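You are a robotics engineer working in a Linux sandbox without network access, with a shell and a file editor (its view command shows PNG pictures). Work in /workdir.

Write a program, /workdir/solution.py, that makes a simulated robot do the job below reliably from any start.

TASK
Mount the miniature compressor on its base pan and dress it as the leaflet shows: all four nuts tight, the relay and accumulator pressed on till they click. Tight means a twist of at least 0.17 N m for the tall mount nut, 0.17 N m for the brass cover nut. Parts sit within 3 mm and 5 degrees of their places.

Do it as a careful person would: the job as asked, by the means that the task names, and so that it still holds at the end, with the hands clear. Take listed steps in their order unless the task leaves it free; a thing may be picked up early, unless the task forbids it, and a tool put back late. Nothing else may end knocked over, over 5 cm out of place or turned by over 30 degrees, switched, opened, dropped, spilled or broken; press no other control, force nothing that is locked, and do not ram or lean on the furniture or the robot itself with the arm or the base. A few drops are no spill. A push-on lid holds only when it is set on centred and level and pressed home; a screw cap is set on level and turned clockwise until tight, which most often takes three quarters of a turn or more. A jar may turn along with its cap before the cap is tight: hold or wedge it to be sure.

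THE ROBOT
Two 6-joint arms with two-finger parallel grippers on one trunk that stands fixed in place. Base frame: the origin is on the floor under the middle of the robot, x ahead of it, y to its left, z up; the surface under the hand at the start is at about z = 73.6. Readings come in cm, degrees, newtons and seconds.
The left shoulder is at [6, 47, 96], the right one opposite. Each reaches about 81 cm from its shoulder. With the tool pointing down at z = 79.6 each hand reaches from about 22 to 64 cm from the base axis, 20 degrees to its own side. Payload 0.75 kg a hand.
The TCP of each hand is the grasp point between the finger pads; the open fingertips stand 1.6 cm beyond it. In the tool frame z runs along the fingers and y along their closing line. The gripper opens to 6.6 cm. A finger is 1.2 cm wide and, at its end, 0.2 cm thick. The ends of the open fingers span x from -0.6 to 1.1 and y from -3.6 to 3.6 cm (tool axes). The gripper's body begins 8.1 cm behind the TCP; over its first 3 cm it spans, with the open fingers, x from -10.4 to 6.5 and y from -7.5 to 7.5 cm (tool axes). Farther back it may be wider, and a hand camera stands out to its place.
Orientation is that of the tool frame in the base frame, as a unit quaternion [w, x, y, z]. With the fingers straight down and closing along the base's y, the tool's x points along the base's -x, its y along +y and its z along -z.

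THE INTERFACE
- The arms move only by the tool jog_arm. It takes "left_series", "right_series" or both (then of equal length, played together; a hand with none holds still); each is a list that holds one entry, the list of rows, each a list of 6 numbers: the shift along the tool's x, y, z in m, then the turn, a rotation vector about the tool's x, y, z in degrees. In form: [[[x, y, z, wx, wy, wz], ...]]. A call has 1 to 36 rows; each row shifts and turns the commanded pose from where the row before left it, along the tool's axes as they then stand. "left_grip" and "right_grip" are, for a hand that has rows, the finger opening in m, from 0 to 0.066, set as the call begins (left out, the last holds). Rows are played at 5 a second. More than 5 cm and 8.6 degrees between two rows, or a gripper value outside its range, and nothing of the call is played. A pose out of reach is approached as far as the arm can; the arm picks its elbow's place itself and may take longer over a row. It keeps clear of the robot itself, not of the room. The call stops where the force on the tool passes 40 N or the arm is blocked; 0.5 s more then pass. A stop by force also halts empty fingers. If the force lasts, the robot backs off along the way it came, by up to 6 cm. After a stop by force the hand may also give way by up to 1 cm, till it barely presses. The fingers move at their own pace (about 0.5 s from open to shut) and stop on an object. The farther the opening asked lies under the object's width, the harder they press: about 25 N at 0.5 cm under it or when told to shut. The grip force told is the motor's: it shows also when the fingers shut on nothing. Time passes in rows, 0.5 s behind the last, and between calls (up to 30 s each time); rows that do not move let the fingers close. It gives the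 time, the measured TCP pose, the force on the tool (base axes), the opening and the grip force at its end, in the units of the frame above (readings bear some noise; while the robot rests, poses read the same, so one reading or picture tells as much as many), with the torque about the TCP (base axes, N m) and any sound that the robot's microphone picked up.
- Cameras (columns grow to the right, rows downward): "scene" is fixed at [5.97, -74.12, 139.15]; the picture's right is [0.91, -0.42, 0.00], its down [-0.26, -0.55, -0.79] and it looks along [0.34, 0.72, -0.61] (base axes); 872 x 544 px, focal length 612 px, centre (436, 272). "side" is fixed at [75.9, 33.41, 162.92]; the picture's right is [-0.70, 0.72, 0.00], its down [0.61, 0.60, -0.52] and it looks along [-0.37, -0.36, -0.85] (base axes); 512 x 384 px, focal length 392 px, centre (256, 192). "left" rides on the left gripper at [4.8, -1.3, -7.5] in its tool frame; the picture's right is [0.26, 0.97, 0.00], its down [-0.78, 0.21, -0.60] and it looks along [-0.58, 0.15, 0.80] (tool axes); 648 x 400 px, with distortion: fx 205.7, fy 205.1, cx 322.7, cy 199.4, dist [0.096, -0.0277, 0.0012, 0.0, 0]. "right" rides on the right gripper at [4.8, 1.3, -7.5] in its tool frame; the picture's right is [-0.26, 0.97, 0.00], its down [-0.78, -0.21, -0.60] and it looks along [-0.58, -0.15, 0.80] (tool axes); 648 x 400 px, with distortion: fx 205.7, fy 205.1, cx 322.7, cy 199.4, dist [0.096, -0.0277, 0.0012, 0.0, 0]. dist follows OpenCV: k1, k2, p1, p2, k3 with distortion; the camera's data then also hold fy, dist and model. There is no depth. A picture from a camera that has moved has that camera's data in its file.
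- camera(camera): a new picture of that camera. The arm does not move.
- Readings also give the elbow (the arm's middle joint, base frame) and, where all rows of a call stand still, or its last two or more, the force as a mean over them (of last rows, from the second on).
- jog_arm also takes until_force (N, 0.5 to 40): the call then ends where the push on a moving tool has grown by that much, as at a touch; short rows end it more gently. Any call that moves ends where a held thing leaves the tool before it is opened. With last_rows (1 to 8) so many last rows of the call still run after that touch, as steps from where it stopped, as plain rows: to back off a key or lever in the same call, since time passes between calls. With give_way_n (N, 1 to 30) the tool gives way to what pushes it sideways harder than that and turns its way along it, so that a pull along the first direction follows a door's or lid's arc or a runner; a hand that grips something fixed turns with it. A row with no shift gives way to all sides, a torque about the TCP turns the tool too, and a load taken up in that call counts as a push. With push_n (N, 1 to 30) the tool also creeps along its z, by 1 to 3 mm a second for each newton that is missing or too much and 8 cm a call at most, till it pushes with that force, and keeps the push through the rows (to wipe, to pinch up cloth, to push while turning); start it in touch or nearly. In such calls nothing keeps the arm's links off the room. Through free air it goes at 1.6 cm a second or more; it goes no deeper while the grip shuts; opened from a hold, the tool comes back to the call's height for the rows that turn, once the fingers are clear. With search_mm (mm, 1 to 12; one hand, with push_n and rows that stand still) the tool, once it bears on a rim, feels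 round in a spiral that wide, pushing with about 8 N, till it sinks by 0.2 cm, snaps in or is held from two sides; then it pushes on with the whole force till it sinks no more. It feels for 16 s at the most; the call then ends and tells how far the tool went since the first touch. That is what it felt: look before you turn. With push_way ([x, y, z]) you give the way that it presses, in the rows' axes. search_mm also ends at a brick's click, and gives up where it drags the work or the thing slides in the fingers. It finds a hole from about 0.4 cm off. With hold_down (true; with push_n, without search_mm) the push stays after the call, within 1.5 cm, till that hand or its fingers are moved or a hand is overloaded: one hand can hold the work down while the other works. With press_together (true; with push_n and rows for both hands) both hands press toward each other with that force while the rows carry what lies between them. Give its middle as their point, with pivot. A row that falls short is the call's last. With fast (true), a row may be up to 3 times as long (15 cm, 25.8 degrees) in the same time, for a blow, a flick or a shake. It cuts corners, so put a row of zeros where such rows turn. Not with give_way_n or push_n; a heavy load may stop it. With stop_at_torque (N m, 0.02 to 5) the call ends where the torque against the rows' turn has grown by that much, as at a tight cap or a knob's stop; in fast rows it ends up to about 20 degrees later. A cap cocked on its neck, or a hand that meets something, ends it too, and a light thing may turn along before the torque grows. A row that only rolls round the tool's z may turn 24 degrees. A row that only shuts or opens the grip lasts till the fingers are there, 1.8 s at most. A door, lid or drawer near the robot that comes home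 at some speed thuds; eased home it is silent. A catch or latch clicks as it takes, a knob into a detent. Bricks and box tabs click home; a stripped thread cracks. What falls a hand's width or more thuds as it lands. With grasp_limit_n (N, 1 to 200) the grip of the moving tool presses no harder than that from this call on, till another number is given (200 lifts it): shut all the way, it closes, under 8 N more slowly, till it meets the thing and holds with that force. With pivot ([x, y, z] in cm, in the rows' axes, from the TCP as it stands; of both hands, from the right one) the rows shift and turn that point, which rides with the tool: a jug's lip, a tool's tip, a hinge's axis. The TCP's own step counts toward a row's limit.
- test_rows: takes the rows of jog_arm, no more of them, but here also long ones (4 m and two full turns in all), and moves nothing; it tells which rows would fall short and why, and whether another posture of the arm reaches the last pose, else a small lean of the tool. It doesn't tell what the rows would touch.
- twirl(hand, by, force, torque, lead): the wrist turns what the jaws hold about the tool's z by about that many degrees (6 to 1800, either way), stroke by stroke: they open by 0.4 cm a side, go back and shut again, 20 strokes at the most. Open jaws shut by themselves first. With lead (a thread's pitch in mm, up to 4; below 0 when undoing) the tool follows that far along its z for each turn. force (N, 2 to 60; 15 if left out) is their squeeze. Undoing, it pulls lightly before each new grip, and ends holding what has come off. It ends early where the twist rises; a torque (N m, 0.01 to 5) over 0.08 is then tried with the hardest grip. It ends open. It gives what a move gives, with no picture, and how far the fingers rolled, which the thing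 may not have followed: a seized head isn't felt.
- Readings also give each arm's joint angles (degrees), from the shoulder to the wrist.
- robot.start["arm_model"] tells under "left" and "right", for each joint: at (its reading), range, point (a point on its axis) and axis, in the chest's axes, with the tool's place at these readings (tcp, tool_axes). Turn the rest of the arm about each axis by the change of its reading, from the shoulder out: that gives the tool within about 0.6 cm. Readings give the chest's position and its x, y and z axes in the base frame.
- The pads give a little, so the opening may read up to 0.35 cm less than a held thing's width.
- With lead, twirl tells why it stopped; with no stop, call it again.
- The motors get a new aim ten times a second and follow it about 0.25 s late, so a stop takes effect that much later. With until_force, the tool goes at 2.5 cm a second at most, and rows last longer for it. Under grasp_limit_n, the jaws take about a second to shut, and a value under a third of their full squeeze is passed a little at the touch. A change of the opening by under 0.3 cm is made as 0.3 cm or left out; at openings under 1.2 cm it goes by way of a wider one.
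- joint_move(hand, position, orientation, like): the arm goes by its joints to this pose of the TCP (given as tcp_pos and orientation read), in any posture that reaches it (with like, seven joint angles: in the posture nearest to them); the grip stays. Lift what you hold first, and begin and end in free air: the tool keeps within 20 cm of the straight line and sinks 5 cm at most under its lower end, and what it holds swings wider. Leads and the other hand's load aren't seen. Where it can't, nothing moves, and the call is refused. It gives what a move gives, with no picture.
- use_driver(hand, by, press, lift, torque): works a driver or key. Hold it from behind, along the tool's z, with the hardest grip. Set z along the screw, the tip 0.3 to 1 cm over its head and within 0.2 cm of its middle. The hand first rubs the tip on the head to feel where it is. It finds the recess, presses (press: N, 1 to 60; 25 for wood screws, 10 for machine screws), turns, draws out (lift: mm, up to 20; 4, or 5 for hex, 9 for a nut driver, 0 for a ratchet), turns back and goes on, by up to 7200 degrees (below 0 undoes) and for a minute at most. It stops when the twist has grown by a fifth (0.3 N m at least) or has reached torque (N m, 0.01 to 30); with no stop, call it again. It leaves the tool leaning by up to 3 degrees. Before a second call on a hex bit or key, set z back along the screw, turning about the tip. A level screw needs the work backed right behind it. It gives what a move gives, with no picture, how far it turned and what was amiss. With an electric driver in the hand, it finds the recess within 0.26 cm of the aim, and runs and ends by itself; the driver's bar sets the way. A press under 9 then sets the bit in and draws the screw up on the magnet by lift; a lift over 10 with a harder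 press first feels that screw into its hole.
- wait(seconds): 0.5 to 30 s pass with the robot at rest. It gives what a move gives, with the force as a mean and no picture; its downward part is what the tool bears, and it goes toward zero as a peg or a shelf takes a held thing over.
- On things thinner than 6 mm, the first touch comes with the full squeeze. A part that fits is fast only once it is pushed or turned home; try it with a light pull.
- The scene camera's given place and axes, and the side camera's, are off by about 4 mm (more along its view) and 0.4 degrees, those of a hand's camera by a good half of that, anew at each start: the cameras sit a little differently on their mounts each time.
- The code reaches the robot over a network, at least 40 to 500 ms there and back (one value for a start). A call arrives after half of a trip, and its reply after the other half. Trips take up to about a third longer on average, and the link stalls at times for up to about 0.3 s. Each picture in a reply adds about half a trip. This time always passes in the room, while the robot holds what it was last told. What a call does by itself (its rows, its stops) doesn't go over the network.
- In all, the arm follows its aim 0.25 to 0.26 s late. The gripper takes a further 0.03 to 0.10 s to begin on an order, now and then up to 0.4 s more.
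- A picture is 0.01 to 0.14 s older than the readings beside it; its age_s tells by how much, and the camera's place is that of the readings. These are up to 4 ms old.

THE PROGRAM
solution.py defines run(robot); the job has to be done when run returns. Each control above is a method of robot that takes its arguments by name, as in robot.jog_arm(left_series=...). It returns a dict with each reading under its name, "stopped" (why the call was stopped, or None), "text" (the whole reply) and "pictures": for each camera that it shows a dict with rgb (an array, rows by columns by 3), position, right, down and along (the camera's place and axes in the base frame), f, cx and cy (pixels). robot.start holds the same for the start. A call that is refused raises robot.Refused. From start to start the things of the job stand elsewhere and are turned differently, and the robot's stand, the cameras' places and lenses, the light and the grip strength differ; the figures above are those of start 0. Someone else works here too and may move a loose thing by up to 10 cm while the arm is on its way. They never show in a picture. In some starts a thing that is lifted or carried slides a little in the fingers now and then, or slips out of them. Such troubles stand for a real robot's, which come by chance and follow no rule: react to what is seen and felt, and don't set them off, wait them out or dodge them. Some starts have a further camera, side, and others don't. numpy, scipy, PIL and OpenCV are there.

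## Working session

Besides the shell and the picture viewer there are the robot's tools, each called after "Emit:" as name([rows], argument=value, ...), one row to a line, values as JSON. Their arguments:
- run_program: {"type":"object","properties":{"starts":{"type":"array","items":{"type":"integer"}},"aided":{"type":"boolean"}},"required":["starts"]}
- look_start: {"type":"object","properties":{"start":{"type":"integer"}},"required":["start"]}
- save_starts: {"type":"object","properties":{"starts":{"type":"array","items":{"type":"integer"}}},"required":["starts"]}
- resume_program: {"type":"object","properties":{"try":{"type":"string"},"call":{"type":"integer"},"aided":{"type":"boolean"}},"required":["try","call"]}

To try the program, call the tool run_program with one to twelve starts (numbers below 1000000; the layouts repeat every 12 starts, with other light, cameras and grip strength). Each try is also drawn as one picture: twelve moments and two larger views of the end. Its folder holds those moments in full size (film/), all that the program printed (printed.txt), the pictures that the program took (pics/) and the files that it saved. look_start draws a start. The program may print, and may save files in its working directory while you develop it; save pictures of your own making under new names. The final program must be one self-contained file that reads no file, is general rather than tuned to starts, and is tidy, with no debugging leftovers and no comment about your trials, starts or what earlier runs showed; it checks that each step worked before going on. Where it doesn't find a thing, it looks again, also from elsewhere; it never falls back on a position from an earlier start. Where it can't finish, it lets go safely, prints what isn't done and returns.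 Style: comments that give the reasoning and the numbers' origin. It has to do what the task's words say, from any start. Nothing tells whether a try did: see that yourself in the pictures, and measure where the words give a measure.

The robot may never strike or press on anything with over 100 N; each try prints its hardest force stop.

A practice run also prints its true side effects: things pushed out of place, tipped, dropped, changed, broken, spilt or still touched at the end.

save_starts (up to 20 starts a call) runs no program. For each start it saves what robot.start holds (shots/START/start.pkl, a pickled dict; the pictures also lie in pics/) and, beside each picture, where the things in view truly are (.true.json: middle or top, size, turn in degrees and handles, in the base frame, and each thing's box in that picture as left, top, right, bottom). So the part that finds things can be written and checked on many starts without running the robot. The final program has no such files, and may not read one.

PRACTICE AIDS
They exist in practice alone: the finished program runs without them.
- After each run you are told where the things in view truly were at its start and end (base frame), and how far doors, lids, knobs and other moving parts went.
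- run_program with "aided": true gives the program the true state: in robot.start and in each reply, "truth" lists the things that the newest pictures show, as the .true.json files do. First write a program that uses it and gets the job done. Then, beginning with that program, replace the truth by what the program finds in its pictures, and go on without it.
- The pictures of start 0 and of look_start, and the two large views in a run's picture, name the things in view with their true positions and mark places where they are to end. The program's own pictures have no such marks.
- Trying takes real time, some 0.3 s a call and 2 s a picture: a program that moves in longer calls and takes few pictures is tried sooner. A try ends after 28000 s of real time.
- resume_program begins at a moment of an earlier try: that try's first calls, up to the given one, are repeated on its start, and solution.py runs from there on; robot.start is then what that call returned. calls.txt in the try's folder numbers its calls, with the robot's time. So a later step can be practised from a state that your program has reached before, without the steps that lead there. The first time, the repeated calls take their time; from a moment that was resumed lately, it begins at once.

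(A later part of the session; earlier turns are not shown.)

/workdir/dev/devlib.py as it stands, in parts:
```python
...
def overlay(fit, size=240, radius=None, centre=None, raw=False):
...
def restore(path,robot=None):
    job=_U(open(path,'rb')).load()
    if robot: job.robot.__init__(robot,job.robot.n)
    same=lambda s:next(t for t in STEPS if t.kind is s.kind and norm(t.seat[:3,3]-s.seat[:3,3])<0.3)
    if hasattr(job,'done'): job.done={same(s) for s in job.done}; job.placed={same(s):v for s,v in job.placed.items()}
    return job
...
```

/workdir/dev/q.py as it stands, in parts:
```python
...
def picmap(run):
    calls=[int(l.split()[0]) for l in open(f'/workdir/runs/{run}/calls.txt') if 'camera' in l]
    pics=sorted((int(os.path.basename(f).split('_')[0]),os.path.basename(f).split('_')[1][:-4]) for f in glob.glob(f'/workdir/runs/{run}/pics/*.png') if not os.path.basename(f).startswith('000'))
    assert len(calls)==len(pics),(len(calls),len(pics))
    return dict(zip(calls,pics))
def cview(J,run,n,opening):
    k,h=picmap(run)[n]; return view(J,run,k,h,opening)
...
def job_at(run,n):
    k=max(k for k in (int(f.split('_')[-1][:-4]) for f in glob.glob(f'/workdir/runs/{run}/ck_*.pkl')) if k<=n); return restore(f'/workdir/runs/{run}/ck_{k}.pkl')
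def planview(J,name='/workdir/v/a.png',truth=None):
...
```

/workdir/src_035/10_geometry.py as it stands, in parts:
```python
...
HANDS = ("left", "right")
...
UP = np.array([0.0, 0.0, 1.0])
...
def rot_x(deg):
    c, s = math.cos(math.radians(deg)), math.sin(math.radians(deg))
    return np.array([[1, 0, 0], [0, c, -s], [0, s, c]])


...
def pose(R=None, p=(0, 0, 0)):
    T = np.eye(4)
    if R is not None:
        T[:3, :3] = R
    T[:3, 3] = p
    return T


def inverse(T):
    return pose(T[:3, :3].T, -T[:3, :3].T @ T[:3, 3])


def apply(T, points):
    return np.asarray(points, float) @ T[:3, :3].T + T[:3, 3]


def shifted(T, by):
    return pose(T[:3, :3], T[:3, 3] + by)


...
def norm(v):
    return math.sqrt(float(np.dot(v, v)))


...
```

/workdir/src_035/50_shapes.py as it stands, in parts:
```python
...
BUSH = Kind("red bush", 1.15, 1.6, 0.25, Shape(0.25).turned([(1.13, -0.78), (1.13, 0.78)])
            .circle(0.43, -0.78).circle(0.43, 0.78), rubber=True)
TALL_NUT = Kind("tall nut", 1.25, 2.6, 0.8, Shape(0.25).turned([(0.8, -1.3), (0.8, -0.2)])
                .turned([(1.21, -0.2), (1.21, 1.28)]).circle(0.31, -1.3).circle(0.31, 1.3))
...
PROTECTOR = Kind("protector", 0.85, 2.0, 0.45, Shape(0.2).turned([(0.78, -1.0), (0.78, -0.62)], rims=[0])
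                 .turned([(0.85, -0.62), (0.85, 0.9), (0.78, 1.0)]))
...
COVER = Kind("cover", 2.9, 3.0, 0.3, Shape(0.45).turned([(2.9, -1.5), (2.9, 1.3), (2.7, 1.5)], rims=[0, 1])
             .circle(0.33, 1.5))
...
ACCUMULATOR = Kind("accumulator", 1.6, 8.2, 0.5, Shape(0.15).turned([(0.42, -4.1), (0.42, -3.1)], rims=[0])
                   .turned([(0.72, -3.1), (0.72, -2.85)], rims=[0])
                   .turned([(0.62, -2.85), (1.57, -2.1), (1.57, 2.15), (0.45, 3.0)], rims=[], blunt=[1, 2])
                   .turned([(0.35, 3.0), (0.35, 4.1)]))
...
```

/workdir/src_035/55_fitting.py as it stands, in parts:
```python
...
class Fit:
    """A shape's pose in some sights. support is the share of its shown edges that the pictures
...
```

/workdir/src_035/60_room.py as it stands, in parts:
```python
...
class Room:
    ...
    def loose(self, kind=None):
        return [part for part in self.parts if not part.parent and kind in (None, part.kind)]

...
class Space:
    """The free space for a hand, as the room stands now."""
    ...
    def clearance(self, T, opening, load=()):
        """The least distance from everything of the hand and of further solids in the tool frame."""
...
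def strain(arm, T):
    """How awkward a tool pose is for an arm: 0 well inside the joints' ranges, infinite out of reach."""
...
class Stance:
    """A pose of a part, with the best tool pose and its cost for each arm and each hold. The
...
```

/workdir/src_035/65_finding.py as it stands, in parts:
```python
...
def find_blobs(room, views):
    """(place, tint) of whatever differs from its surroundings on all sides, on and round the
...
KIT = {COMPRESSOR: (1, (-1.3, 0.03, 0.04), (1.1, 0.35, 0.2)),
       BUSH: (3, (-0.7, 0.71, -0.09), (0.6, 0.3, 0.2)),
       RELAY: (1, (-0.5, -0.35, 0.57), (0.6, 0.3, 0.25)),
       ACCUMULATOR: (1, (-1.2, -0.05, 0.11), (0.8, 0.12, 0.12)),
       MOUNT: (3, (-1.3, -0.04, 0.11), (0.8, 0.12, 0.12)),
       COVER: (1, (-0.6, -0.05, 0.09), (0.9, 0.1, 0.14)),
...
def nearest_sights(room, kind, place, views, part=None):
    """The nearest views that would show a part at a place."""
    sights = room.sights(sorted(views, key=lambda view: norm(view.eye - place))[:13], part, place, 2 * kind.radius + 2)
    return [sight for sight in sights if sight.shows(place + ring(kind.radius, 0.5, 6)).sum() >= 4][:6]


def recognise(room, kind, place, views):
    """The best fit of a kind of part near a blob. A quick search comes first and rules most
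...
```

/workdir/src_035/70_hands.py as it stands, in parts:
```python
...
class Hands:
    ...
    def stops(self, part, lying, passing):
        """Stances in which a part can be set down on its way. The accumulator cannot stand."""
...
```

Emit:
resume_program(try="035_start54", call=731, aided=true)

```text
start 54: the program ran to its end; ended at 2244 s after 406 calls; force stops 0; side effects: none; picture: runs/037_start54/film.png
truly, at the start (base frame, cm): miniature compressor middle [49.3, -35.7, 80.9], turned -94.0 degrees; black rubber mount middle [32.8, 26.3, 75.5], turned -141.0 degrees; red rubber bush middle [48.6, 26.6, 75.3], turned 175.0 degrees; black rubber mount middle [32.3, 20.5, 75.5], turned 32.0 degrees; red rubber bush middle [38.2, 20.5, 75.8], turned 135.0 degrees; black rubber mount middle [55.9, 6.9, 75.9], turned 140.0 degrees; red rubber bush middle [54.4, 19.1, 75.8], turned 150.0 degrees; overload protector middle [45.6, -23.9, 76.0], turned -148.0 degrees; round terminal cover middle [27.9, -39.4, 76.3], turned -97.0 degrees; tall mount nut middle [64.5, 14.3, 75.3], turned 87.0 degrees; tall mount nut middle [61.7, 19.6, 76.3], turned 70.0 degrees; tall mount nut middle [34.9, 14.1, 76.3], turned 126.0 degrees; suction accumulator middle [34.3, -24.9, 76.6], turned 68.0 degrees; blue start relay middle [38.6, -3.6, 76.1], turned -3.0 degrees; brass cover nut middle [38.6, -35.3, 75.8], turned -24.0 degrees; base pan middle [50.0, -9.7, 77.9], turned -94.0 degrees
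truly, at the end (base frame, cm): miniature compressor middle [48.1, -12.5, 83.9], turned -103.0 degrees; black rubber mount middle [41.9, -17.5, 77.1], turned 32.0 degrees; red rubber bush middle [41.9, -17.5, 79.1], turned 77.0 degrees; black rubber mount middle [44.7, -5.3, 77.1], turned -147.0 degrees; red rubber bush middle [44.7, -5.4, 79.1], turned -165.0 degrees; black rubber mount middle [53.8, -13.9, 77.1], turned 109.0 degrees; red rubber bush middle [53.8, -14.0, 79.1], turned 80.0 degrees; overload protector middle [40.1, -27.1, 76.0], turned 176.0 degrees; round terminal cover middle [27.9, -39.4, 76.3], turned -97.0 degrees; tall mount nut middle [64.5, 14.3, 75.3], turned 87.0 degrees; tall mount nut middle [61.7, 19.6, 76.3], turned 70.0 degrees; tall mount nut middle [34.9, 14.1, 76.3], turned 126.0 degrees; suction accumulator middle [55.1, -29.5, 76.6], turned 130.0 degrees; blue start relay middle [54.1, -44.6, 76.1], turned -48.0 degrees; brass cover nut middle [38.6, -35.3, 75.8], turned -24.0 degrees; base pan middle [48.1, -11.0, 77.9], turned -103.0 degrees
 0.3 ]
-0.8 -40 miss [ 0.44 -1.12 -1.06] stud [-1.    7.9  -7.66] d [0.3 0.6 0.3 0.  6. ] [ 2.8 -2.6  5.1] [0.51 0.14 0.58]
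-0.8 -30 miss [ 0.54 -1.49 -1.13] stud [-0.15  8.22 -7.69] d [ 0.7  0.9  0.6  0.  10. ] [-6.5 -8.9  3.7] [ 1.09 -0.49  1.13]
-0.8 -20 miss [ 0.36 -2.04 -1.12] stud [-0.19  8.33 -7.62] d [0.  0.2 0.  0.  0. ] [-3.6 -2.7 -2. ] [ 0.04 -0.04  0.02]
-0.8 -10 miss [ 0.32 -1.92 -1.04] stud [ 3.24  7.58 -7.55] d [0.  0.2 0.  0.  0. ] [-4.7 -3.1 -1. ] [ 0.06 -0.04 -0.06]
-0.8 0 miss [ 0.34 -1.91 -1.02] stud [ 4.52  6.9  -7.53] d [0.  0.2 0.  0.  0. ] [-2.2 -1.8 -0.4] [0.02 0.05 0.01]
-0.8 10 miss [ 0.36 -1.9  -1.02] stud [ 5.67  6.01 -7.53] d [0.  0.2 0.  0.  0. ] [4.2 2.7 0.3] [-0.03  0.11  0.  ]
-0.8 20 miss [ 0.42 -1.86 -0.99] stud [ 6.68  4.92 -7.51] d [0.  0.2 0.  0.  0. ] [-3.7 -2.3 -0.5] [ 0.05 -0.07  0.01]
-0.8 30 miss [ 0.45 -1.84 -0.92] stud [ 7.45  3.65 -7.46] d [0.  0.2 0.  0.  0. ] [-1.3 -1.8 -0.5] [ 0.06 -0.1  -0.01]
-0.8 40 miss [ 0.4  -1.87 -0.92] stud [ 7.94  2.33 -7.45] d [0.  0.2 0.  0.  0. ] [-2.  -1.7 -1.4] [ 0.05 -0.1   0.02]
-0.8 50 miss [ 0.46 -1.89 -1.  ] stud [ 8.26  0.95 -7.54] d [0.  0.2 0.  0.  0. ] [3.3 0.6 0. ] [-0.02  0.07  0.06]
-0.8 60 miss [ 0.43 -1.87 -1.13] stud [ 8.29 -0.49 -7.65] d [0.  0.2 0.  0.  0. ] [6.6 4.7 0.3] [-0.11  0.02  0.01]
-0.8 70 miss [ 0.45 -1.87 -1.05] stud [ 8.09 -1.98 -7.57] d [0.  0.2 0.  0.  0. ] [ 6.3  4.3 -0.1] [-0.05  0.13  0.01]
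-0.8 80 miss [ 0.5  -1.82 -0.96] stud [ 7.62 -3.38 -7.49] d [0.  0.2 0.  0.  0. ] [4.9 3.6 0.1] [-0.02  0.1  -0.03]
-0.8 90 miss [ 0.48 -1.84 -0.98] stud [ 6.9  -4.66 -7.51] d [0.  0.2 0.  0.  0. ] [-0.8 -1.5 -0.6] [ 0.05 -0.12  0.02]
-0.8 100 miss [ 0.45 -1.86 -0.97] stud [ 6.01 -5.74 -7.5 ] d [0.  0.2 0.  0.  0. ] [-2.5 -1.3 -1.2] [ 0.05 -0.12  0.07]
-0.8 110 miss [ 0.52 -1.81 -0.93] stud [ 4.92 -6.74 -7.47] d [0.  0.2 0.  0.  0. ] [5.3 4.  0.4] [-0.03  0.12  0.  ]
-0.8 120 miss [ 0.49 -1.83 -0.93] stud [ 3.66 -7.48 -7.46] d [0.  0.2 0.  0.  0. ] [-2.  -0.9 -0.4] [ 0.06 -0.14  0.01]
-0.8 130 miss [ 0.45 -1.86 -0.92] stud [ 2.34 -7.98 -7.45] d [0.  0.2 0.  0.  0. ] [-3.5 -1.8 -0.8] [ 0.07 -0.13  0.02]
-0.8 140 miss [ 0.45 -1.87 -0.99] stud [ 0.93 -8.28 -7.5 ] d [0.  0.2 0.  0.  0. ] [-2.  -1.6 -0.9] [ 0.06 -0.06  0.03]
-0.8 150 miss [ 0.49 -1.84 -1.  ] stud [-0.58 -8.33 -7.52] d [0.  0.2 0.  0.  0. ] [ 0.  -0.6 -1.1] [ 0.02 -0.09  0.03]
-0.8 160 miss [ 0.46 -1.86 -0.99] stud [-1.93 -8.1  -7.51] d [0.  0.2 0.  0.  0. ] [-1.3 -0.6  0.2] [ 0.04 -0.15 -0.01]
```

```bash
cd /workdir; cut -c1-150 runs/037_start54/printed.txt | awk 'NR<75' | awk '{k=$0; sub(/.* d \[/,"",k); sub(/\].*/,"",k); if (k!=p || NR%5==0) print; p=k}'; echo; cut -c1-150 runs/037_start54/printed.txt | awk 'NR>=75' | awk '{k=$0; sub(/.* d \[/,"",k); sub(/\].*/,"",k); if (k!=p) print; p=k}'
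```

```text
0.5 -80 miss [ 0.14 -0.07  0.57] stud [-4.54  5.81 -6.02] d [0. 0. 0. 0. 0.] [6.2 4.7 0.6] [-0.04  0.1  -0.01]
0.3 80 miss [ 0.02 -0.03  0.31] stud [ 6.08 -3.89 -6.31] d [0. 0. 0. 0. 0.] [7.3 3.2 0.2] [-0.15  0.09  0.05]
0.15 0 miss [0.07 0.08 0.47] stud [ 4.87  5.34 -6.16] d [0. 0. 0. 0. 0.] [ 7.1  4.6 -0.6] [ 0.01  0.09 -0.01]
0 -80 miss [-0.   -0.04  0.19] stud [-4.37  5.7  -6.44] d [0. 0. 0. 0. 0.] [ 6.2  3.1 -0.8] [0.02 0.06 0.01]
-0.15 160 miss [ 0.11 -0.06  0.22] stud [-2.76 -6.8  -6.38] d [0. 0. 0. 0. 0.] [ 2.4  1.9 -0.7] [ 0.02 -0.06  0.01]
-0.3 -40 miss [-0.11  0.   -0.51] stud [ 0.4   7.11 -7.08] d [-0.1  0.   0.   0.   0. ] [-5.9 -2.8 -0.3] [ 0.11 -0.06  0.03]
-0.3 -60 miss [-0.12 -0.03 -0.5 ] stud [-2.12  6.82 -7.05] d [-0.1  0.   0.   0.   0. ] [-2.7 -1.8  0.4] [0.01 0.01 0.03]
-0.3 -110 miss [-0.1  -0.06 -0.76] stud [-6.61  2.78 -7.31] d [-0.1  0.   0.   0.   0. ] [-2.2 -1.3  0.1] [ 0.08 -0.1  -0.02]
-0.3 -160 miss [-0.08 -0.09 -0.76] stud [-6.37 -3.35 -7.31] d [-0.1  0.   0.   0.   0. ] [ 0.6  1.2 -0.6] [ 0.02 -0.05  0.  ]
-0.45 -110 miss [-0.03 -0.02 -0.43] stud [-6.66  2.76 -7.  ] d [-0.1  0.   0.   0.   0. ] [-2.5 -2.7  0.5] [ 0.02 -0.04 -0.01]
-0.45 -60 miss [-0.03 -0.01 -0.43] stud [-2.15  6.86 -7.01] d [-0.1  0.   0.   0.   0. ] [-0.1  0.8  0.9] [-0.06  0.1   0.02]
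-0.45 -10 miss [ 0.01  0.   -0.51] stud [ 3.93  6.06 -7.1 ] d [-0.1  0.   0.   0.   0. ] [-1.5 -0.6  1.6] [-0.03  0.03  0.  ]
-0.45 40 miss [ 0.01  0.   -0.51] stud [ 7.16  0.95 -7.1 ] d [-0.1  0.   0.   0.   0. ] [-1.6 -1.3  0.4] [ 0.03 -0.03 -0.02]
-0.45 90 miss [-0.16  0.05 -0.51] stud [ 5.24 -4.8  -7.04] d [-0.1  0.   0.   0.   0. ] [-7.5 -5.  -0.7] [ 0.06 -0.16  0.03]
-0.45 140 miss [-0.09  0.12 -0.48] stud [-0.35 -7.13 -7.03] d [-0.1  0.   0.   0.   0. ] [3.2 1.8 0.5] [-0.07  0.1   0.02]
-0.6 130 miss [ 0.07 -0.04 -0.41] stud [ 0.9  -7.24 -7.  ] d [-0.1  0.   0.   0.   0. ] [ 8.4  6.3 -1.1] [-0.05  0.06  0.  ]

-0.6 80 miss [ 0.06 -0.07 -0.33] stud [ 6.14 -3.9  -6.94] d [-0.1  0.   0.   0.   0. ] [ 0.3 -0.1 -2. ] [ 0.12 -0.05  0.01]
-0.8 -50 miss [ 0.27 -0.69 -0.99] stud [-1.69  7.46 -7.59] d [0.1 0.2 0.1 0.  2. ] [-4.8 -5.6  1.6] [0.45 0.   0.3 ]
-0.8 -40 miss [ 0.44 -1.12 -1.06] stud [-1.    7.9  -7.66] d [0.3 0.6 0.3 0.  6. ] [ 2.8 -2.6  5.1] [0.51 0.14 0.58]
-0.8 -30 miss [ 0.54 -1.49 -1.13] stud [-0.15  8.22 -7.69] d [ 0.7  0.9  0.6  0.  10. ] [-6.5 -8.9  3.7] [ 1.09 -0.49  1.13]
-0.8 -20 miss [ 0.36 -2.04 -1.12] stud [-0.19  8.33 -7.62] d [0.  0.2 0.  0.  0. ] [-3.6 -2.7 -2. ] [ 0.04 -0.04  0.02]
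```

```bash
cd /workdir; ./mk; sed -n 1,96p src/50_shapes.py | sed -n 66,96p; cat src/65_finding.py
```

```text
        x, y, z, radius, slope = self.flanks.T
        cosine = (radius + slope * (eye[2] - z)) / np.maximum(np.hypot(eye[0] - x, eye[1] - y), 1e-6)
        shown = np.abs(cosine) < 1
        outlining = np.einsum("nij,nj->ni", self.sides, eye - self.points).prod(1) <= 0
        points, ways = [self.points[outlining]], [self.ways[outlining]]
        for side in (-1, 1):
            a = np.arctan2(eye[1] - y, eye[0] - x) + side * np.arccos(np.clip(cosine, -1, 1))
            points.append(np.column_stack([x + radius * np.cos(a), y + radius * np.sin(a), z])[shown])
            ways.append(unit(np.column_stack([slope * np.cos(a), slope * np.sin(a), np.ones(len(a))]))[shown])
        return np.vstack(points), np.vstack(ways)


class Kind:
    """A kind of loose part. All are round; the frame is at the middle, with z toward the top.
    holds are the part's poses in the tool frame for the ways to grip it: across its girth at
    grip_height, with the tool leaning by steps of 10 degrees. A small part that lies against
    something may also be taken by its two ends, or nearer its lower end."""

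    def __init__(self, name, radius, height, grip_height, shape, rubber=False):
        self.name, self.radius, self.height, self.shape = name, radius, height, shape
        self.rubber = rubber
        self.middle, self.foot = np.zeros(3), -height / 2 * UP
        self.span = max(radius, 0.4 * height)    # its radius on the board, however it rests
        self.standoff = 4.0                      # how far the fingers back off to be clear of it
        self.weight = 0.0                        # N, as far as it shows in the force readings
        # The rubber parts are the same either way up.
        self.flips, most_lean = ((0, 180), 90) if rubber else ((0,), 180)
        self.holds = [pose(rot_y(180 + lean), PAD) @ pose(None, -grip_height * UP) for lean in range(-most_lean, most_lean, 10)]
        if height < 3:
            self.holds += [pose(R(side), PAD) @ pose(None, rise * UP) for R, rise in ((rot_x, 0), (rot_y, 0.3)) for side in (-90, 90)]
        self.spins = [pose(rot_z(spin) @ rot_x(flip)) for spin in range(0, 360, 15) for flip in self.flips]
# ---------------------------------------------------------------------------------------------
# Finding the kit in calibrated views.
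# ---------------------------------------------------------------------------------------------

def plane_grid(T, half_x, half_y, step):
    """Points in the xy plane of T, as an array with x along its rows and y along its columns."""
    x, y = np.meshgrid(np.arange(-half_x, half_x + step / 2, step), np.arange(-half_y, half_y + step / 2, step))
    return apply(T, np.dstack([x, y, 0 * x]))


def seen_colours(view, points):
    """The colours that a view has at a grid of points; NaN where it does not show them."""
    uv = view.project(points).astype(np.float32)
    shown = cv2.remap(view.free_mask(), uv, None, cv2.INTER_NEAREST)
    return np.where(shown[..., None], view.colours(uv), np.float32("nan"))


def middle_layer(layers):
    """The median over the layers that are not NaN."""
    layers = np.sort(layers, axis=0)
    return np.take_along_axis(layers, (~np.isnan(layers)).sum(0, keepdims=True) // 2, axis=0)[0]


def find_rectangles(views, T, half_area, half, yaws):
    """Poses, in the xy plane of T, of the six rectangles that stand out most in the same way on all
    their sides. The median of all views laid on that plane is a picture from straight above."""
    step = 0.4
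    points = plane_grid(T, *half_area, step)
    picture = np.log(middle_layer([seen_colours(view, points) for view in views]) + 10)
    picture -= 0.7 * picture.mean(2, keepdims=True)    # shadows change brightness more than hue
    size, sides = picture.shape[1::-1], np.round(np.divide(half, step)).astype(int)
    found = []
    for yaw in yaws:
        turn = cv2.getRotationMatrix2D((size[0] / 2, size[1] / 2), yaw, 1)
        turned = cv2.warpAffine(picture, turn, size, borderValue=[math.nan] * 3)
        steps = []
        for axis, along in ((1, 0), (0, 1)):
            slope = cv2.GaussianBlur(np.nan_to_num(np.gradient(turned, axis=axis)), (0, 0), 1)
            slope /= np.linalg.norm(slope, axis=2, keepdims=True) + 0.03
            slope = ndimage.uniform_filter1d(slope, 2 * sides[axis], axis=along, mode="constant")
            steps += [side * np.roll(slope, side * sides[along], axis) for side in (-1, 1)]
        agreeing = (np.array(steps) * unit(sum(steps))).sum(3)
        score = agreeing.mean(0) + agreeing.min(0)
        for row, column in np.argwhere((score == ndimage.maximum_filter(score, 15)) & (score > 0.6 * score.max())):
            middle = cv2.invertAffineTransform(turn) @ [column, row, 1] * step - half_area
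            found.append((score[row, column], T @ pose(rot_z(yaw), [*middle, 0])))
    best = []
    for _, T in sorted(found, key=lambda option: -option[0]):
        if len(best) < 6 and all(norm((T - other)[:3, 3]) > 2.5 or angle(T[:3, 0], other[:3, 0]) > 7 for other in best):
            best.append(T)
    return best


def best_thing(fits, name):
    fit = max(fits, key=lambda fit: fit.support)
    log(name, fit.T[:3, 3], heading(fit.T[:3, 0]), fit.support)
    if fit.support < BELIEVED:
        raise Trouble("the %s was not found" % name)
    return Thing(fit.shape, fit.T)


def find_board(views, spots):
    """The kit board. Most spots at table height lie on the kit, about 1.3 cm above the board."""
    heights = spots[(spots[:, 2] > 55) & (spots[:, 2] < 90), 2]
    height = heights[(np.abs(heights - heights[:, None]) < 1.5).sum(0).argmax()] - 1.3
    sights, spread = [Sight(view, None, None, []) for view in views], [1, 1, 1, 0.3, 0.3, 2]
    rectangles = find_rectangles(views, pose(None, [52, 0, height]), (44, 66), BOARD_HALF, np.arange(-36, 37, 1.5))
    return best_thing((Fit(BOARD, shifted(T, rise * UP), sights).search((1.2, 1.2, 0), 0.3).refine(spread, 0.5).refine(spread, 0.25)
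                       for T in rectangles for rise in (-1.2, -0.3, 0.6)), "kit board")


def find_pan(room, views):
    """The base pan, by the nearly square patch of bright floor that its coil leaves free."""
    sights = [Sight(view, None, None, []) for view in views]
    rectangles = find_rectangles(views, room.board.T @ pose(None, PAN_RIM * UP), (28, 40), (9.2, 10), range(-90, 90, 3))
    return best_thing((Fit(PAN, T @ pose(rot_z(yaw)) @ pose(None, [0, 1.5, -PAN_RIM]), sights).search((1.2, 1.2, 0), 0.3)
                       .refine(SLIDING, 0.4).refine(SLIDING, 0.2) for T in rectangles for yaw in (0, 90, 180, 270)), "base pan")


def find_blobs(room, views):
    """(place, tint) of whatever differs from its surroundings on all sides, on and round the
    board, the clearest first. A tint is brightness, redness and blueness against the board's."""
    step, layers = 0.3, []
    points = plane_grid(room.board.T, *(BOARD_HALF + 15), step)[:, 30:]    # the table ends 5 cm before the board
    bare = np.abs(room.ground(points) - points[..., 2]) < 0.1
    points[..., 2] = ndimage.gaussian_filter(room.ground(points), 3) + 1.1
    for view in views:
        layer = np.log(seen_colours(view, points) + 8)
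        sample = layer[bare & ~np.isnan(layer[..., 0])]
        if len(sample) > 1500:
            layers.append(layer - np.percentile(sample, 60, axis=0).astype(np.float32))
    red, green, blue = cv2.split(cv2.GaussianBlur(np.nan_to_num(middle_layer(layers)), (0, 0), 0.7))
    tints = np.dstack([(red + green + blue) / 3, red - green, blue - green])
    middles = cv2.medianBlur(tints, 5)
    found = []
    for radii in (range(3, 8), range(6, 14)):
        contrast = np.min([np.max([np.linalg.norm((np.roll(tints, np.round(r * way[:2]).astype(int), (0, 1)) - middles)
                                                  * np.float32([1, 2.5, 2.5]), axis=2) for r in radii], axis=0)
                           for way in ring(1, 0, 12)], axis=0)
        contrast = cv2.GaussianBlur(contrast, (0, 0), radii[0] / 2)
        peaks = np.argwhere((contrast == ndimage.maximum_filter(contrast, 7)) & (contrast > 0.04))
        found += [(contrast[i, j], points[i, j], middles[i, j]) for i, j in peaks]
    blobs = []
    for _, place, tint in sorted(found, key=lambda blob: -blob[0]):
        if all(norm(place - other) > 1.2 for other, _ in blobs):
            blobs.append((place, tint))
    return blobs


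# For each kind: how many the kit has, its usual tint, and how far the tint strays with the light.
KIT = {COMPRESSOR: (1, (-1.3, 0.03, 0.04), (1.1, 0.35, 0.2)),
       BUSH: (3, (-0.7, 0.71, -0.09), (0.6, 0.3, 0.2)),
       RELAY: (1, (-0.5, -0.35, 0.57), (0.6, 0.3, 0.25)),
       ACCUMULATOR: (1, (-1.2, -0.05, 0.11), (0.8, 0.12, 0.12)),
       MOUNT: (3, (-1.3, -0.04, 0.11), (0.8, 0.12, 0.12)),
       COVER: (1, (-0.6, -0.05, 0.09), (0.9, 0.1, 0.14)),
       BRASS_NUT: (1, (-0.35, 0.08, -0.5), (0.8, 0.2, 0.4)),
       TALL_NUT: (3, (-0.4, -0.05, 0.03), (0.8, 0.1, 0.16)),
       PROTECTOR: (1, (-0.1, -0.01, 0.0), (0.6, 0.08, 0.12))}
# These are alike in size and tint, so that from afar one may be taken for another.
PALE_KINDS = (BRASS_NUT, TALL_NUT, PROTECTOR)


def rests(room, kind, place, reach, yaw_step):
    """The ways in which a part may rest near a place: on an end, on its side, or tipped over the
    board's edge."""
    board, poses, flips = room.board.T, [], (0,) if kind.rubber else (0, 180)
    around = room.ground(place + ring(reach + 0.3, 0))
    levels = [around.mean()] if np.ptp(around) < 0.4 else [around.min(), around.max()]
    if kind is BUSH and place[2] > around.max() + 2.5:
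        levels.append(place[2] + kind.foot[2])
    for level in levels:
        under = pose(board[:3, :3], [*place[:2], level])
        poses += [under @ pose(rot_x(flip), -kind.foot) for flip in flips]
        poses += [under @ pose(rot_z(yaw) @ rot_y(90), kind.radius * UP) for yaw in range(0, 360, yaw_step)]
    own = apply(inverse(board), place)
    for axis in np.flatnonzero(np.abs(np.abs(own[:2]) - BOARD_HALF - kind.radius / 2) < kind.radius / 2 + reach):
        tilt = math.asin(BOARD_THICKNESS / (1.45 * kind.radius))
        R = board[:3, :3] @ rot(np.cross(UP, np.eye(3)[axis]) * math.copysign(math.degrees(tilt), own[axis]))
        rise = kind.radius * math.sin(tilt) - kind.foot[2] * math.cos(tilt) - BOARD_THICKNESS - own[2]
        poses += [pose(R @ rot_x(flip), place + rise * UP) for flip in flips]
    return poses


def fit_part(room, kind, place, reach, sights):
    """The best fit of a part, however it rests, within reach of a place."""
    def refined(fits):
        fits = sorted(fits, key=lambda fit: -fit.gain)[:4]
        return max((fit.refine(LOOSE, 0.2) for fit in fits), key=lambda fit: fit.gain)

    best = refined(Fit(kind.shape, T, sights).search((reach, reach, 0), max(0.18, reach / 6))
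                   for T in rests(room, kind, place, reach, 24))
    if not kind.rubber:
        best = refined(Fit(kind.shape, best.T @ pose(rot_x(flip)), sights).search((0.1, 0.1, 0.6), 0.1, best.T[:3, :3])
                       for flip in (0, 180))
    return best.refine(LOOSE, 0.15)


def tell_ends_apart(fit):
    """The protector's ends hardly differ in outline, but its metal base is 15 % bluer than its body.
    Standing, it is upright unless that shows at its top."""
    def blueness(z):
        points, colours = apply(fit.T, ring(PROTECTOR.radius, z, 24)), []
        for sight in fit.sights:
            facing = (unit(points - points.mean(0)) * unit(sight.view.eye - points)).sum(1) > 0.4
            colours += list(sight.view.colours(sight.view.project(points)[None])[0, facing & sight.shows(points)])
        return np.median([math.log((blue + 8) / (red + 8)) for red, _, blue in colours]) if len(colours) > 4 else math.nan

    if fit.T[2, 2] < -0.5:
        fit.T = fit.T @ pose(rot_x(180))
    if blueness(0.8) - blueness(0) > 0.07:
        fit.T = fit.T @ pose(rot_x(180))


def fit_compressor(core):
    """How the compressor is turned: the feet tell it but for thirds of a turn, the socket which."""
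    fit = max((Fit(COMPRESSOR.shape, core.T @ pose(rot_z(yaw)), core.sights[:5]).search((0, 0, 0), 0.4)
               for yaw in range(0, 360, 5)), key=lambda fit: fit.gain)
    return max((Fit(COMPRESSOR.shape, fit.T @ pose(rot_z(yaw)), core.sights).refine([0.3, 0.3, 0.3, 2, 2, 4], 0.3)
                for yaw in (0, 120, 240)), key=lambda fit: fit.gain)


def nearest_sights(room, kind, place, views, part=None):
    """The nearest views that would show a part at a place."""
    sights = room.sights(sorted(views, key=lambda view: norm(view.eye - place))[:13], part, place, 2 * kind.radius + 2)
    return [sight for sight in sights if sight.shows(place + ring(kind.radius, 0.5, 6)).sum() >= 4][:6]


def recognise(room, kind, place, views):
    """The best fit of a kind of part near a blob. A quick search comes first and rules most
    blobs out."""
    sights = nearest_sights(room, kind, place, views)
    reach, shape = 1.3 * kind.radius, CORE if kind is COMPRESSOR else kind.shape
    poses = [T for T in rests(room, kind, place, reach, 72) if T[2, 2] > (0.8 if kind.radius > 2 else -0.5)]
    fit = max((Fit(shape, T, sights[:3]).search((reach, reach, 0), max(0.28, reach / 8)) for T in poses),
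              key=lambda fit: fit.gain)
    fit = Fit(shape, fit.T, sights).refine(LOOSE, 0.35)
    if fit.support < 0.22:
        return fit
    return fit_compressor(fit) if kind is COMPRESSOR else fit_part(room, kind, fit.T[:3, 3], 0.7, sights)


def find_parts(room, views, doubted=(), refuted=()):
    """Add to the room the parts of the kit that it lacks. A clear fit is taken at once. Next come the
    doubted parts, which these views merely fail to show where they last were, and last the faint
    fits at places that a closer look has not yet refuted."""
    def lacking(kind):
        return KIT[kind][0] - sum(part.kind is kind for part in room.parts)

    def add(part, margin):
        if lacking(part.kind) and not room.taken(apply(part.T, part.kind.middle), margin):
            room.parts.append(part)
            log("found", part.kind.name, apply(inverse(room.board.T), part.at), angle(part.axis, UP), "doubted" if part in doubted else (round(fit.gain), round(float(fit.support), 2), len(fit.sights), len(faint)))

    blobs = find_blobs(room, views)
    # A bush that is moved off its stud may stay on the compressor's foot, too high to make a blob.
    blobs += [(apply(part.T, 0.6 * foot + UP), np.array(KIT[BUSH][1]))
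              for part in room.parts if part.kind is COMPRESSOR and part.parent for foot in FEET]
    for kinds in [[kind] for kind in KIT if kind not in PALE_KINDS] + [PALE_KINDS]:
        faint = []
        for kind, (place, tint) in itertools.product(kinds, blobs):
            if lacking(kind) and (np.abs(tint - KIT[kind][1]) < KIT[kind][2]).all() and not room.taken(place, 0.2):
                fit = recognise(room, kind, place, views)
                if fit.support > 0.5 and fit.gain > 20 and len(fit.sights) >= 4:
                    add(Thing(kind.shape, fit.T, kind), 0.4)
                elif len(fit.sights) >= 2 and fit.support > (0.15 if refuted else 0.25):
                    faint.append((fit.gain / math.sqrt(fit.count), fit, kind))
        for part in doubted:
            if part.kind in kinds:
                add(part, 0)
        for _, fit, kind in sorted(faint, key=lambda option: -option[0]):
            if all(norm(fit.T[:3, 3] - place) > 1.5 for place in refuted):
                add(Thing(kind.shape, fit.T, kind), 0.4)


def find_clutter(room, spots):
    """Points on what stands round the board: clusters of spots, and the whole sheet of the
    leaflet, taken as the plane that holds the most spots behind the board."""
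    own = apply(inverse(room.board.T), spots)
    own = own[(own[:, 2] > 0.5) & (np.abs(own) < [70, 80, 45]).all(1) & (np.abs(own[:, :2]) > BOARD_HALF + [5, 8]).any(1)
              & (own[:, 0] > -BOARD_HALF[0])]
    points = [own[spatial.cKDTree(own).query(own, 3)[0][:, 2] < 3]]
    behind, sheet = own[(own[:, 0] > BOARD_HALF[0]) & (np.abs(own[:, 1]) < BOARD_HALF[1])], []
    for a, b, c in np.random.default_rng(0).choice(behind, (200, 3)) if len(behind) else []:
        normal = unit(np.cross(b - a, c - a))
        near = behind[np.abs((behind - a) @ normal) < 0.5]
        if abs(normal[0]) > 0.5 and len(near) > len(sheet):
            sheet = near
    if len(sheet) >= 12:
        normal = np.linalg.svd(sheet - sheet.mean(0), full_matrices=False)[2][2]
        level = unit(np.cross(UP, normal))
        frame = pose(np.column_stack([level, np.cross(normal, level), normal]), sheet.mean(0))
        low, high = np.percentile(apply(inverse(frame), sheet), [1, 99], axis=0)
        # The print ends up to 4 cm short of the sheet's edges.
        points.append(plane_grid(frame @ pose(None, (low + high) / 2), *((high - low)[:2] / 2 + 4), 1.5).reshape(-1, 3))
        log("leaflet", len(sheet), len(behind), len(points[0]), normal, points[1].min(0), points[1].max(0))
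    return apply(room.board.T, np.vstack(points))
```

```bash
cd /workdir/dev; cat > tmpb.py <<'E'
from q import *
J=restore('/workdir/runs/035_start52/ck_1007.pkl'); R=J.room
p=R.loose(TALL_NUT)[0]; p.T=pose(R.board.T[:3,:3]@rot_x(180),[65.38,22.16,76.]); print(apply(inverse(R.board.T),p.at))
st=Stance(p.kind,p.T,Space(R,[p]),J.arms); print(st.costs)
planview(J)
for lying,passing in itertools.product((False,True),repeat=2):
    S_=J.stops(p,lying,passing)
    print(lying,passing,len(S_),np.min([s.costs for s in S_],axis=0).round(0)[HANDS.index('left')])
arm=J.arms[HANDS.index('left')]
for hold in p.kind.holds[:6]:
    o=[]
    for tool in p.T@np.array(p.kind.spins)@inverse(hold):
        if strain(arm,tool)<9: o.append((round(strain(arm,shifted(tool,2*UP+0.8*tool[:3,2]*[1,1,0])),1),round(st.space.clearance(tool,3.9),2)))
    print(hold[:3,2],o)
E
python3 tmpb.py
```

```text
[ 9.05 40.32  0.56]
[[ inf  inf 3.42  inf  inf  inf  inf  inf  inf  inf  inf  inf  inf  inf  inf  inf  inf  inf  inf  inf  inf  inf  inf  inf  inf  inf  inf  inf  inf  inf  inf  inf  inf  inf 3.65  inf  inf  inf  inf
   inf]
 [ inf  inf  inf  inf  inf  inf  inf  inf  inf  inf  inf  inf  inf  inf  inf  inf  inf  inf  inf  inf  inf  inf  inf  inf  inf  inf  inf  inf  inf  inf  inf  inf  inf  inf  inf  inf  inf  inf  inf
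   inf]]
False False 18 [inf inf inf inf inf inf inf inf inf inf inf inf inf  3.  1.  0.  0.  0.  0.  0.  0.  0.  1.  1. inf inf inf inf inf inf inf inf inf inf inf inf inf inf inf inf]
False True 18 [inf inf inf inf inf inf inf inf inf inf inf inf inf  3.  1.  0.  0.  0.  0.  0.  0.  0.  1.  1. inf inf inf inf inf inf inf inf inf inf inf inf inf inf inf inf]
True False 72 [inf inf inf inf inf  1.  1.  0.  0.  0.  0.  0.  1.  1.  1. inf inf inf inf inf inf inf inf  1.  0.  0.  0.  0.  0.  0.  0.  1.  1. inf inf inf  0.  0.  0.  0.]
True True 72 [inf inf inf inf inf  1.  1.  0.  0.  0.  0.  0.  1.  1.  1. inf inf inf inf inf inf inf inf  1.  0.  0.  0.  0.  0.  0.  0.  1.  1. inf inf inf  0.  0.  0.  0.]
[0. 0. 1.] []
[0.17 0.   0.98] []
[0.34 0.   0.94] [(np.float64(1.1), np.float64(0.05)), (np.float64(0.5), np.float64(0.05)), (np.float64(0.4), np.float64(0.05)), (np.float64(0.4), np.float64(0.05)), (np.float64(0.5), np.float64(0.05)), (np.float64(0.8), np.float64(0.05))]
[0.5  0.   0.87] [(np.float64(0.4), np.float64(0.0)), (np.float64(0.2), np.float64(0.0)), (np.float64(0.1), np.float64(0.0)), (np.float64(0.1), np.float64(0.0)), (np.float64(0.1), np.float64(0.0)), (np.float64(0.3), np.float64(0.0)), (np.float64(0.8), np.float64(0.0))]
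[0.64 0.   0.77] [(np.float64(0.8), np.float64(-0.03)), (np.float64(0.4), np.float64(-0.03)), (np.float64(0.4), np.float64(-0.21)), (np.float64(0.5), np.float64(-1.3)), (np.float64(0.3), np.float64(-1.3)), (np.float64(0.6), np.float64(-1.3))]
[0.77 0.   0.64] [(np.float64(0.9), np.float64(-0.04)), (np.float64(0.6), np.float64(-0.5)), (np.float64(1.0), np.float64(-1.89)), (np.float64(1.3), np.float64(-3.08)), (np.float64(0.5), np.float64(-3.08)), (np.float64(0.8), np.float64(-3.08))]
```

```bash
cd /workdir; grep -E "^found" runs/035_start55/log.txt | head -16; cat dev/tf.py; cat src/55_fitting.py | sed -n 75,151p
```

```text
found compressor [  0.56 -25.66   0.08] 0.14 (141, 0.56, 4, 2)
found red bush [-10.67  31.58   0.82] 0.93 (69, 0.69, 6, 0)
found red bush [-2.77 28.78  0.88] 1.01 (64, 0.68, 6, 0)
found red bush [ 5.45 18.79  0.88] 2.15 (51, 0.66, 6, 0)
found relay [-3.24 19.78  1.13] 0.82 (50, 0.64, 6, 0)
found accumulator [-15.69 -35.7    0.88] 109.24 (3, 0.34, 2, 6)
found rubber mount [-6.78 37.23  0.47] 22.55 (84, 0.64, 6, 0)
found rubber mount [-7.75 16.89  0.93] 0.51 (81, 0.74, 6, 0)
found rubber mount [-15.44  17.48   0.55] 26.24 (80, 0.6, 6, 0)
found brass nut [-15.89   2.85  -0.13] 2.75 (36, 0.51, 6, 0)
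found tall nut [-12.45  25.96   1.26] 9.67 (37, 0.48, 6, 21)
found tall nut [ 5.68 32.68  1.4 ] 2.11 (34, 0.46, 6, 21)
found tall nut [14.12 32.18  1.4 ] 1.14 (24, 0.43, 6, 21)
found protector [-17.24 -26.7    0.3 ] 3.34 (7, 0.39, 2, 21)
found accumulator [-15.69 -35.7    0.88] 109.24 doubted
found tall nut [-7.13 20.67  1.27] 86.85 (8, 0.31, 6, 5)
import sys; sys.path.insert(0,'/workdir/dev')
from q import *
import pickle,time
S.LOG=open('/tmp/tf%s.txt'%sys.argv[1][:3],'w')
for d in sorted(glob.glob(f'/workdir/runs/{sys.argv[1]}*')):
    run=d.split('/')[-1]; k=min(int(f.split('_')[-1][:-4]) for f in glob.glob(d+'/ck_*')); J=job_at(run,k); R=J.room; old=R.parts; R.parts=[]
    V=[cview(J,run,n,6.6) for n in picmap(run) if n<=k][-24:]
    tr=pickle.load(open(sorted(glob.glob(d+'/close/*.pkl'))[0],'rb'))['truth']
    t=time.process_time(); find_parts(R,V)
    def wrong(parts):
        out=[]
        for p in parts:
            ts=[t for t in tr if TNAMES[p.kind.name] in t['name']]
            dd=[norm((np.array(t['handles'][0] if p.kind is COMPRESSOR else t['centre'])-p.at)[:2]) for t in ts]
            if min(dd,default=9)>2.2 and len(ts)==KIT[p.kind][0]: out.append(p.kind.name)
        return out+['-']*(15-len(parts))
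    print(run,'old',wrong(old),'new',wrong(R.parts),round(time.process_time()-t),flush=True)
    @property
    def weights(self):
        """Points that fall on the same pixels share their say."""
        return 1 / np.exp(-spatial.distance.cdist(self.uv, self.uv, "sqeuclidean") / 4).sum(1)

    def nearest_edges(self, reach):
        """For each point, how far along its normal the likeliest edge of the picture lies (cm),
        and how clear it is and true in direction (0 to 1)."""
        near = np.clip(reach / self.pixel, 1.2, 12)[:, None]
        offsets = np.arange(-int(3 * near.max()) - 4, int(3 * near.max()) + 5) / 2
        uv = self.uv[:, None] + offsets[:, None] * self.across[:, None]
        along = self.across[:, None, ::-1] * [0.9, -0.9]
        one, two = self.view.colours(uv - along), self.view.colours(uv + along)
        slope = np.linalg.norm(ndimage.gaussian_filter1d(one + two, 1.3, axis=1, order=1, mode="nearest"), axis=2)
        slant = np.linalg.norm(cv2.blur(one - two, (3, 1)), axis=2)[:, 1:-1] / 1.8
        before, here, after = slope[:, :-2], slope[:, 1:-1], slope[:, 2:]
        clearness = ((here >= before) & (here > after)) * here ** 2 / (here ** 2 + 6 * slant ** 2 + 3 * here + 12)
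        best = np.arange(self.count), (clearness * np.exp(-0.5 * (offsets[1:-1] / near) ** 2)).argmax(1)
        peak = (after - before)[best] / np.maximum(2 * (2 * here - before - after)[best], 1e-6)
        return (offsets[best[1] + 1] + np.clip(peak, -1, 1) / 2) * self.pixel, clearness[best]


class Fit:
    """A shape's pose in some sights. support is the share of its shown edges that the pictures
    have, gain how many edge points that is above what a wrong pose collects."""

    def __init__(self, shape, T, sights):
        self.shape, self.T, self.sights = shape, T, sights
        self.support, self.gain, self.count = 0.0, -math.inf, 0

    def outlines(self):
        outlines = [Outline(sight, self.shape, self.T) for sight in self.sights]
        return [outline for outline in outlines if outline.count >= 5]

    def search(self, reach, step, axes=np.eye(3)):
        """Try a grid of shifts, up to reach along each of the axes (columns)."""
        counts = [round(r / step) for r in reach]
        shifts = np.array(slab(*[range(-n, n + 1) for n in counts])) * step @ axes.T
        gains = sum((outline.contrast(shifts, 0.7 * step) for outline in self.outlines()), np.zeros(len(shifts)))
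        best = (gains - 1e-3 * np.linalg.norm(shifts, axis=1)).argmax()
        self.T, self.gain = shifted(self.T, shifts[best]), gains[best]
        return self

    def refine(self, spread, reach=0.25, axes=np.eye(3)):
        """Robust least squares on the distances to the pictures' edges. spread is how far the
        pose may be off beforehand: three shifts along and three turns about the axes."""
        scale = np.kron(np.eye(2), axes) * np.concatenate([spread[:3], np.radians(spread[3:])])
        moved = np.zeros(6)
        for number in range(6):
            if number in (0, 3):
                outlines = self.outlines()
                if not outlines:
                    self.support, self.gain, self.count = 0.0, -math.inf, 0
                    return self
            near = reach * 0.6 ** number
            rows = []
            for outline in outlines:
                outline.move(self.T)
                # The camera's place is known to about 0.3 mm, however many points a view has.
                noise = np.hypot(0.5 * outline.pixel, 0.015 * math.sqrt(outline.count))
                rows.append(np.column_stack([outline.normals, np.cross(outline.points - self.T[:3, 3], outline.normals),
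                                             *outline.nearest_edges(near), outline.pixel, noise]))
            rows = np.vstack(rows)
            J, (gap, clearness, pixel, noise) = rows[:, :6] @ scale, rows[:, 6:].T
            change = np.zeros(6)
            for _ in range(4):
                agreement = clearness / (1 + ((gap - J @ change) / np.maximum(0.7 * near, 0.02 + 0.6 * pixel)) ** 2)
                weighted = J.T * (agreement / noise ** 2)
                change = np.linalg.solve(weighted @ J + np.eye(6), weighted @ gap - moved)
            moved += change
            step = scale @ change
            self.T = pose(rot(np.degrees(step[3:])) @ self.T[:3, :3], self.T[:3, 3] + step[:3])
        weights = np.concatenate([outline.weights for outline in outlines])
        self.support, self.gain, self.count = np.average(agreement, weights=weights), weights @ (agreement - 0.25), len(weights)
        return self
```

```bash
cd /workdir; ./lg 035_start55 1950 1966 | cut -c1-330; cd dev; cat > tmpb.py <<'E'
from q import *
run='035_start55'; J=job_at(run,54); R=J.room; R.parts=[p for p in R.parts if p.kind is not ACCUMULATOR]
V=[cview(J,run,n,6.6) for n in picmap(run) if n<=54][-24:]
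B=find_blobs(R,V); ims=[]
for kind,c in ((ACCUMULATOR,[27.1,-16.2,76.4]),(COVER,[23.1,-45.1,76.9]),(PROTECTOR,[22.9,-36.3,75.9])):
    for place,tint in B:
        if norm((place-c)[:2])<5:
            f=recognise(R,kind,place,V); print(kind.name,place-c,tint,(np.abs(tint-KIT[kind][1])<KIT[kind][2]),f.support,f.gain,len(f.sights),f.T[:3,3]-c)
    f=Fit(kind.shape,pose(None,c),nearest_sights(R,kind,np.array(c),V)); o=overlay(f,200,7,raw=True); ims.append(np.hstack(o+[o[0]*0]*(6-len(o))))
cv2.imwrite('/workdir/v/a.png',np.vstack(ims))
for x in range(20,80,6): print(x,[len(nearest_sights(R,BUSH,np.array([x,y,77.]),V)) for y in range(54,-55,-6)])
E
python3 tmpb.py
```

```text
# 1951 j l 14 4444.60 [38.68, 27.79, 80.48] F [4.5, -2.3, -2.7] w 6.59 0.00 
# 1953 j l 28 4450.90 [39.78, 30.5, 78.57] F [1.2, -0.4, 1.9] w 6.59 0.10 
# 1955 j l 16 4454.90 [41.18, 28.18, 78.67] F [-3.7, 1.3, 2.0] w 6.59 0.00 
INSPECT protector [42.84 29.46 75.38] [0.54 0.07 0.25] 90.89 0.21 -7.35 snap189 TRUE [22.6, -36.1, 75.9] y17 t0
found protector [-11.34 -34.04 0.87] 98.25 (-1, 0.21, 2, 31)
# 1957 j l 22 4467.90 [33.28, 51.67, 109.64] F [0.6, -0.2, -2.5] w 6.59 0.00 
# 1958 j r 14 4471.40 [28.71, -47.56, 81.65] F [0.9, -1.0, 1.7] w 6.59 0.00 
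# 1960 j r 19 4476.00 [27.79, -40.77, 81.89] F [3.1, -0.2, -2.0] w 6.59 0.00 
# 1962 j r 7 4478.70 [28.56, -44.24, 80.44] F [0.4, 0.3, 5.9] w 6.55 0.10 stopped in row 7 (right hand): the force on the tool passed its limit at 44 N (the readings are from after the stop); the commanded pose is now the measured one | stopped in row 7 (right hand): the force on the tool passed its limit at 44 N (the readings a
# 1963 joint_move r 0 4479.50 [28.53, -44.25, 80.46] F [1.1, 0.6, 3.0] w 6.59 0.00 
# 1964 j r 10 4482.10 [28.63, -44.21, 84.61] F [-0.3, -0.2, -4.6] w 6.59 0.00 
TROUBLE the right hand was stopped on its way 
GAVE UP the right hand was stopped on its way
# 1965 j r 15 4485.70 [33.24, -51.92, 109.36] F [-0.2, 0.6, -2.5] w 6.59 0.00 
# 1966 j l 11 {'left_grip': 0.066} 4488.50 [43.55, 47.85, 101.67] F [0.1, 0.5, 1.9] w 6.59 0.10 
accumulator [-2.59 -1.12 -0.51] [-0.36  0.15 -0.11] [False False False] 0.1384613438625876 -20.74549556922376 4 [-0.74 -0.07 -0.02]
accumulator [-1.91  1.5  -0.5 ] [-0.72  0.12  0.05] [ True False  True] 0.49342006500027913 42.98546570434602 4 [-0.05 -0.03 -0.1 ]
accumulator [-1.67 -3.53 -0.52] [-0.55  0.08  0.03] [ True False  True] 0.1659428896450516 -18.37645472060994 5 [-2.48 -3.92  2.18]
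accumulator [-1.25  2.87 -0.49] [-0.53  0.16 -0.01] [ True False False] 0.4942040643964026 43.129772607772125 4 [-0.05 -0.03 -0.1 ]
cover [-1.75  2.56 -1.09] [-1.08 -0.07  0.1 ] [ True  True  True] 0.6639091149227699 8.535764885048849 1 [-0.26 -0.12 -0.23]
cover [-3.37 -0.11 -1.09] [-0.77 -0.01  0.07] [ True  True  True] 0.6612795063517177 8.510968915583724 1 [-0.21 -0.03 -0.12]
cover [-3.98 -2.44 -1.1 ] [-0.62 -0.03  0.07] [ True  True  True] 0.0 -inf 0 [-3.97 -2.44 -0.7 ]
cover [ 1.98  3.77 -0.38] [-0.39 -0.01  0.02] [ True  True  True] 0.473760168542304 10.14350518098106 2 [-0.16  0.06 -0.02]
cover [ 3.54  0.26 -0.25] [-0.25 -0.03  0.06] [ True  True  True] 0.4892779691427869 10.885746485758911 2 [-0.27 -0.13 -0.22]Traceback (most recent call last):
  File "/workdir/dev/tmpb.py", line 9, in <module>
    f=Fit(kind.shape,pose(None,c),nearest_sights(R,kind,np.array(c),V)); o=overlay(f,200,7,raw=True); ims.append(np.hstack(o+[o[0]*0]*(6-len(o))))
                                                                                                                              ~^^^
IndexError: list index out of range
```

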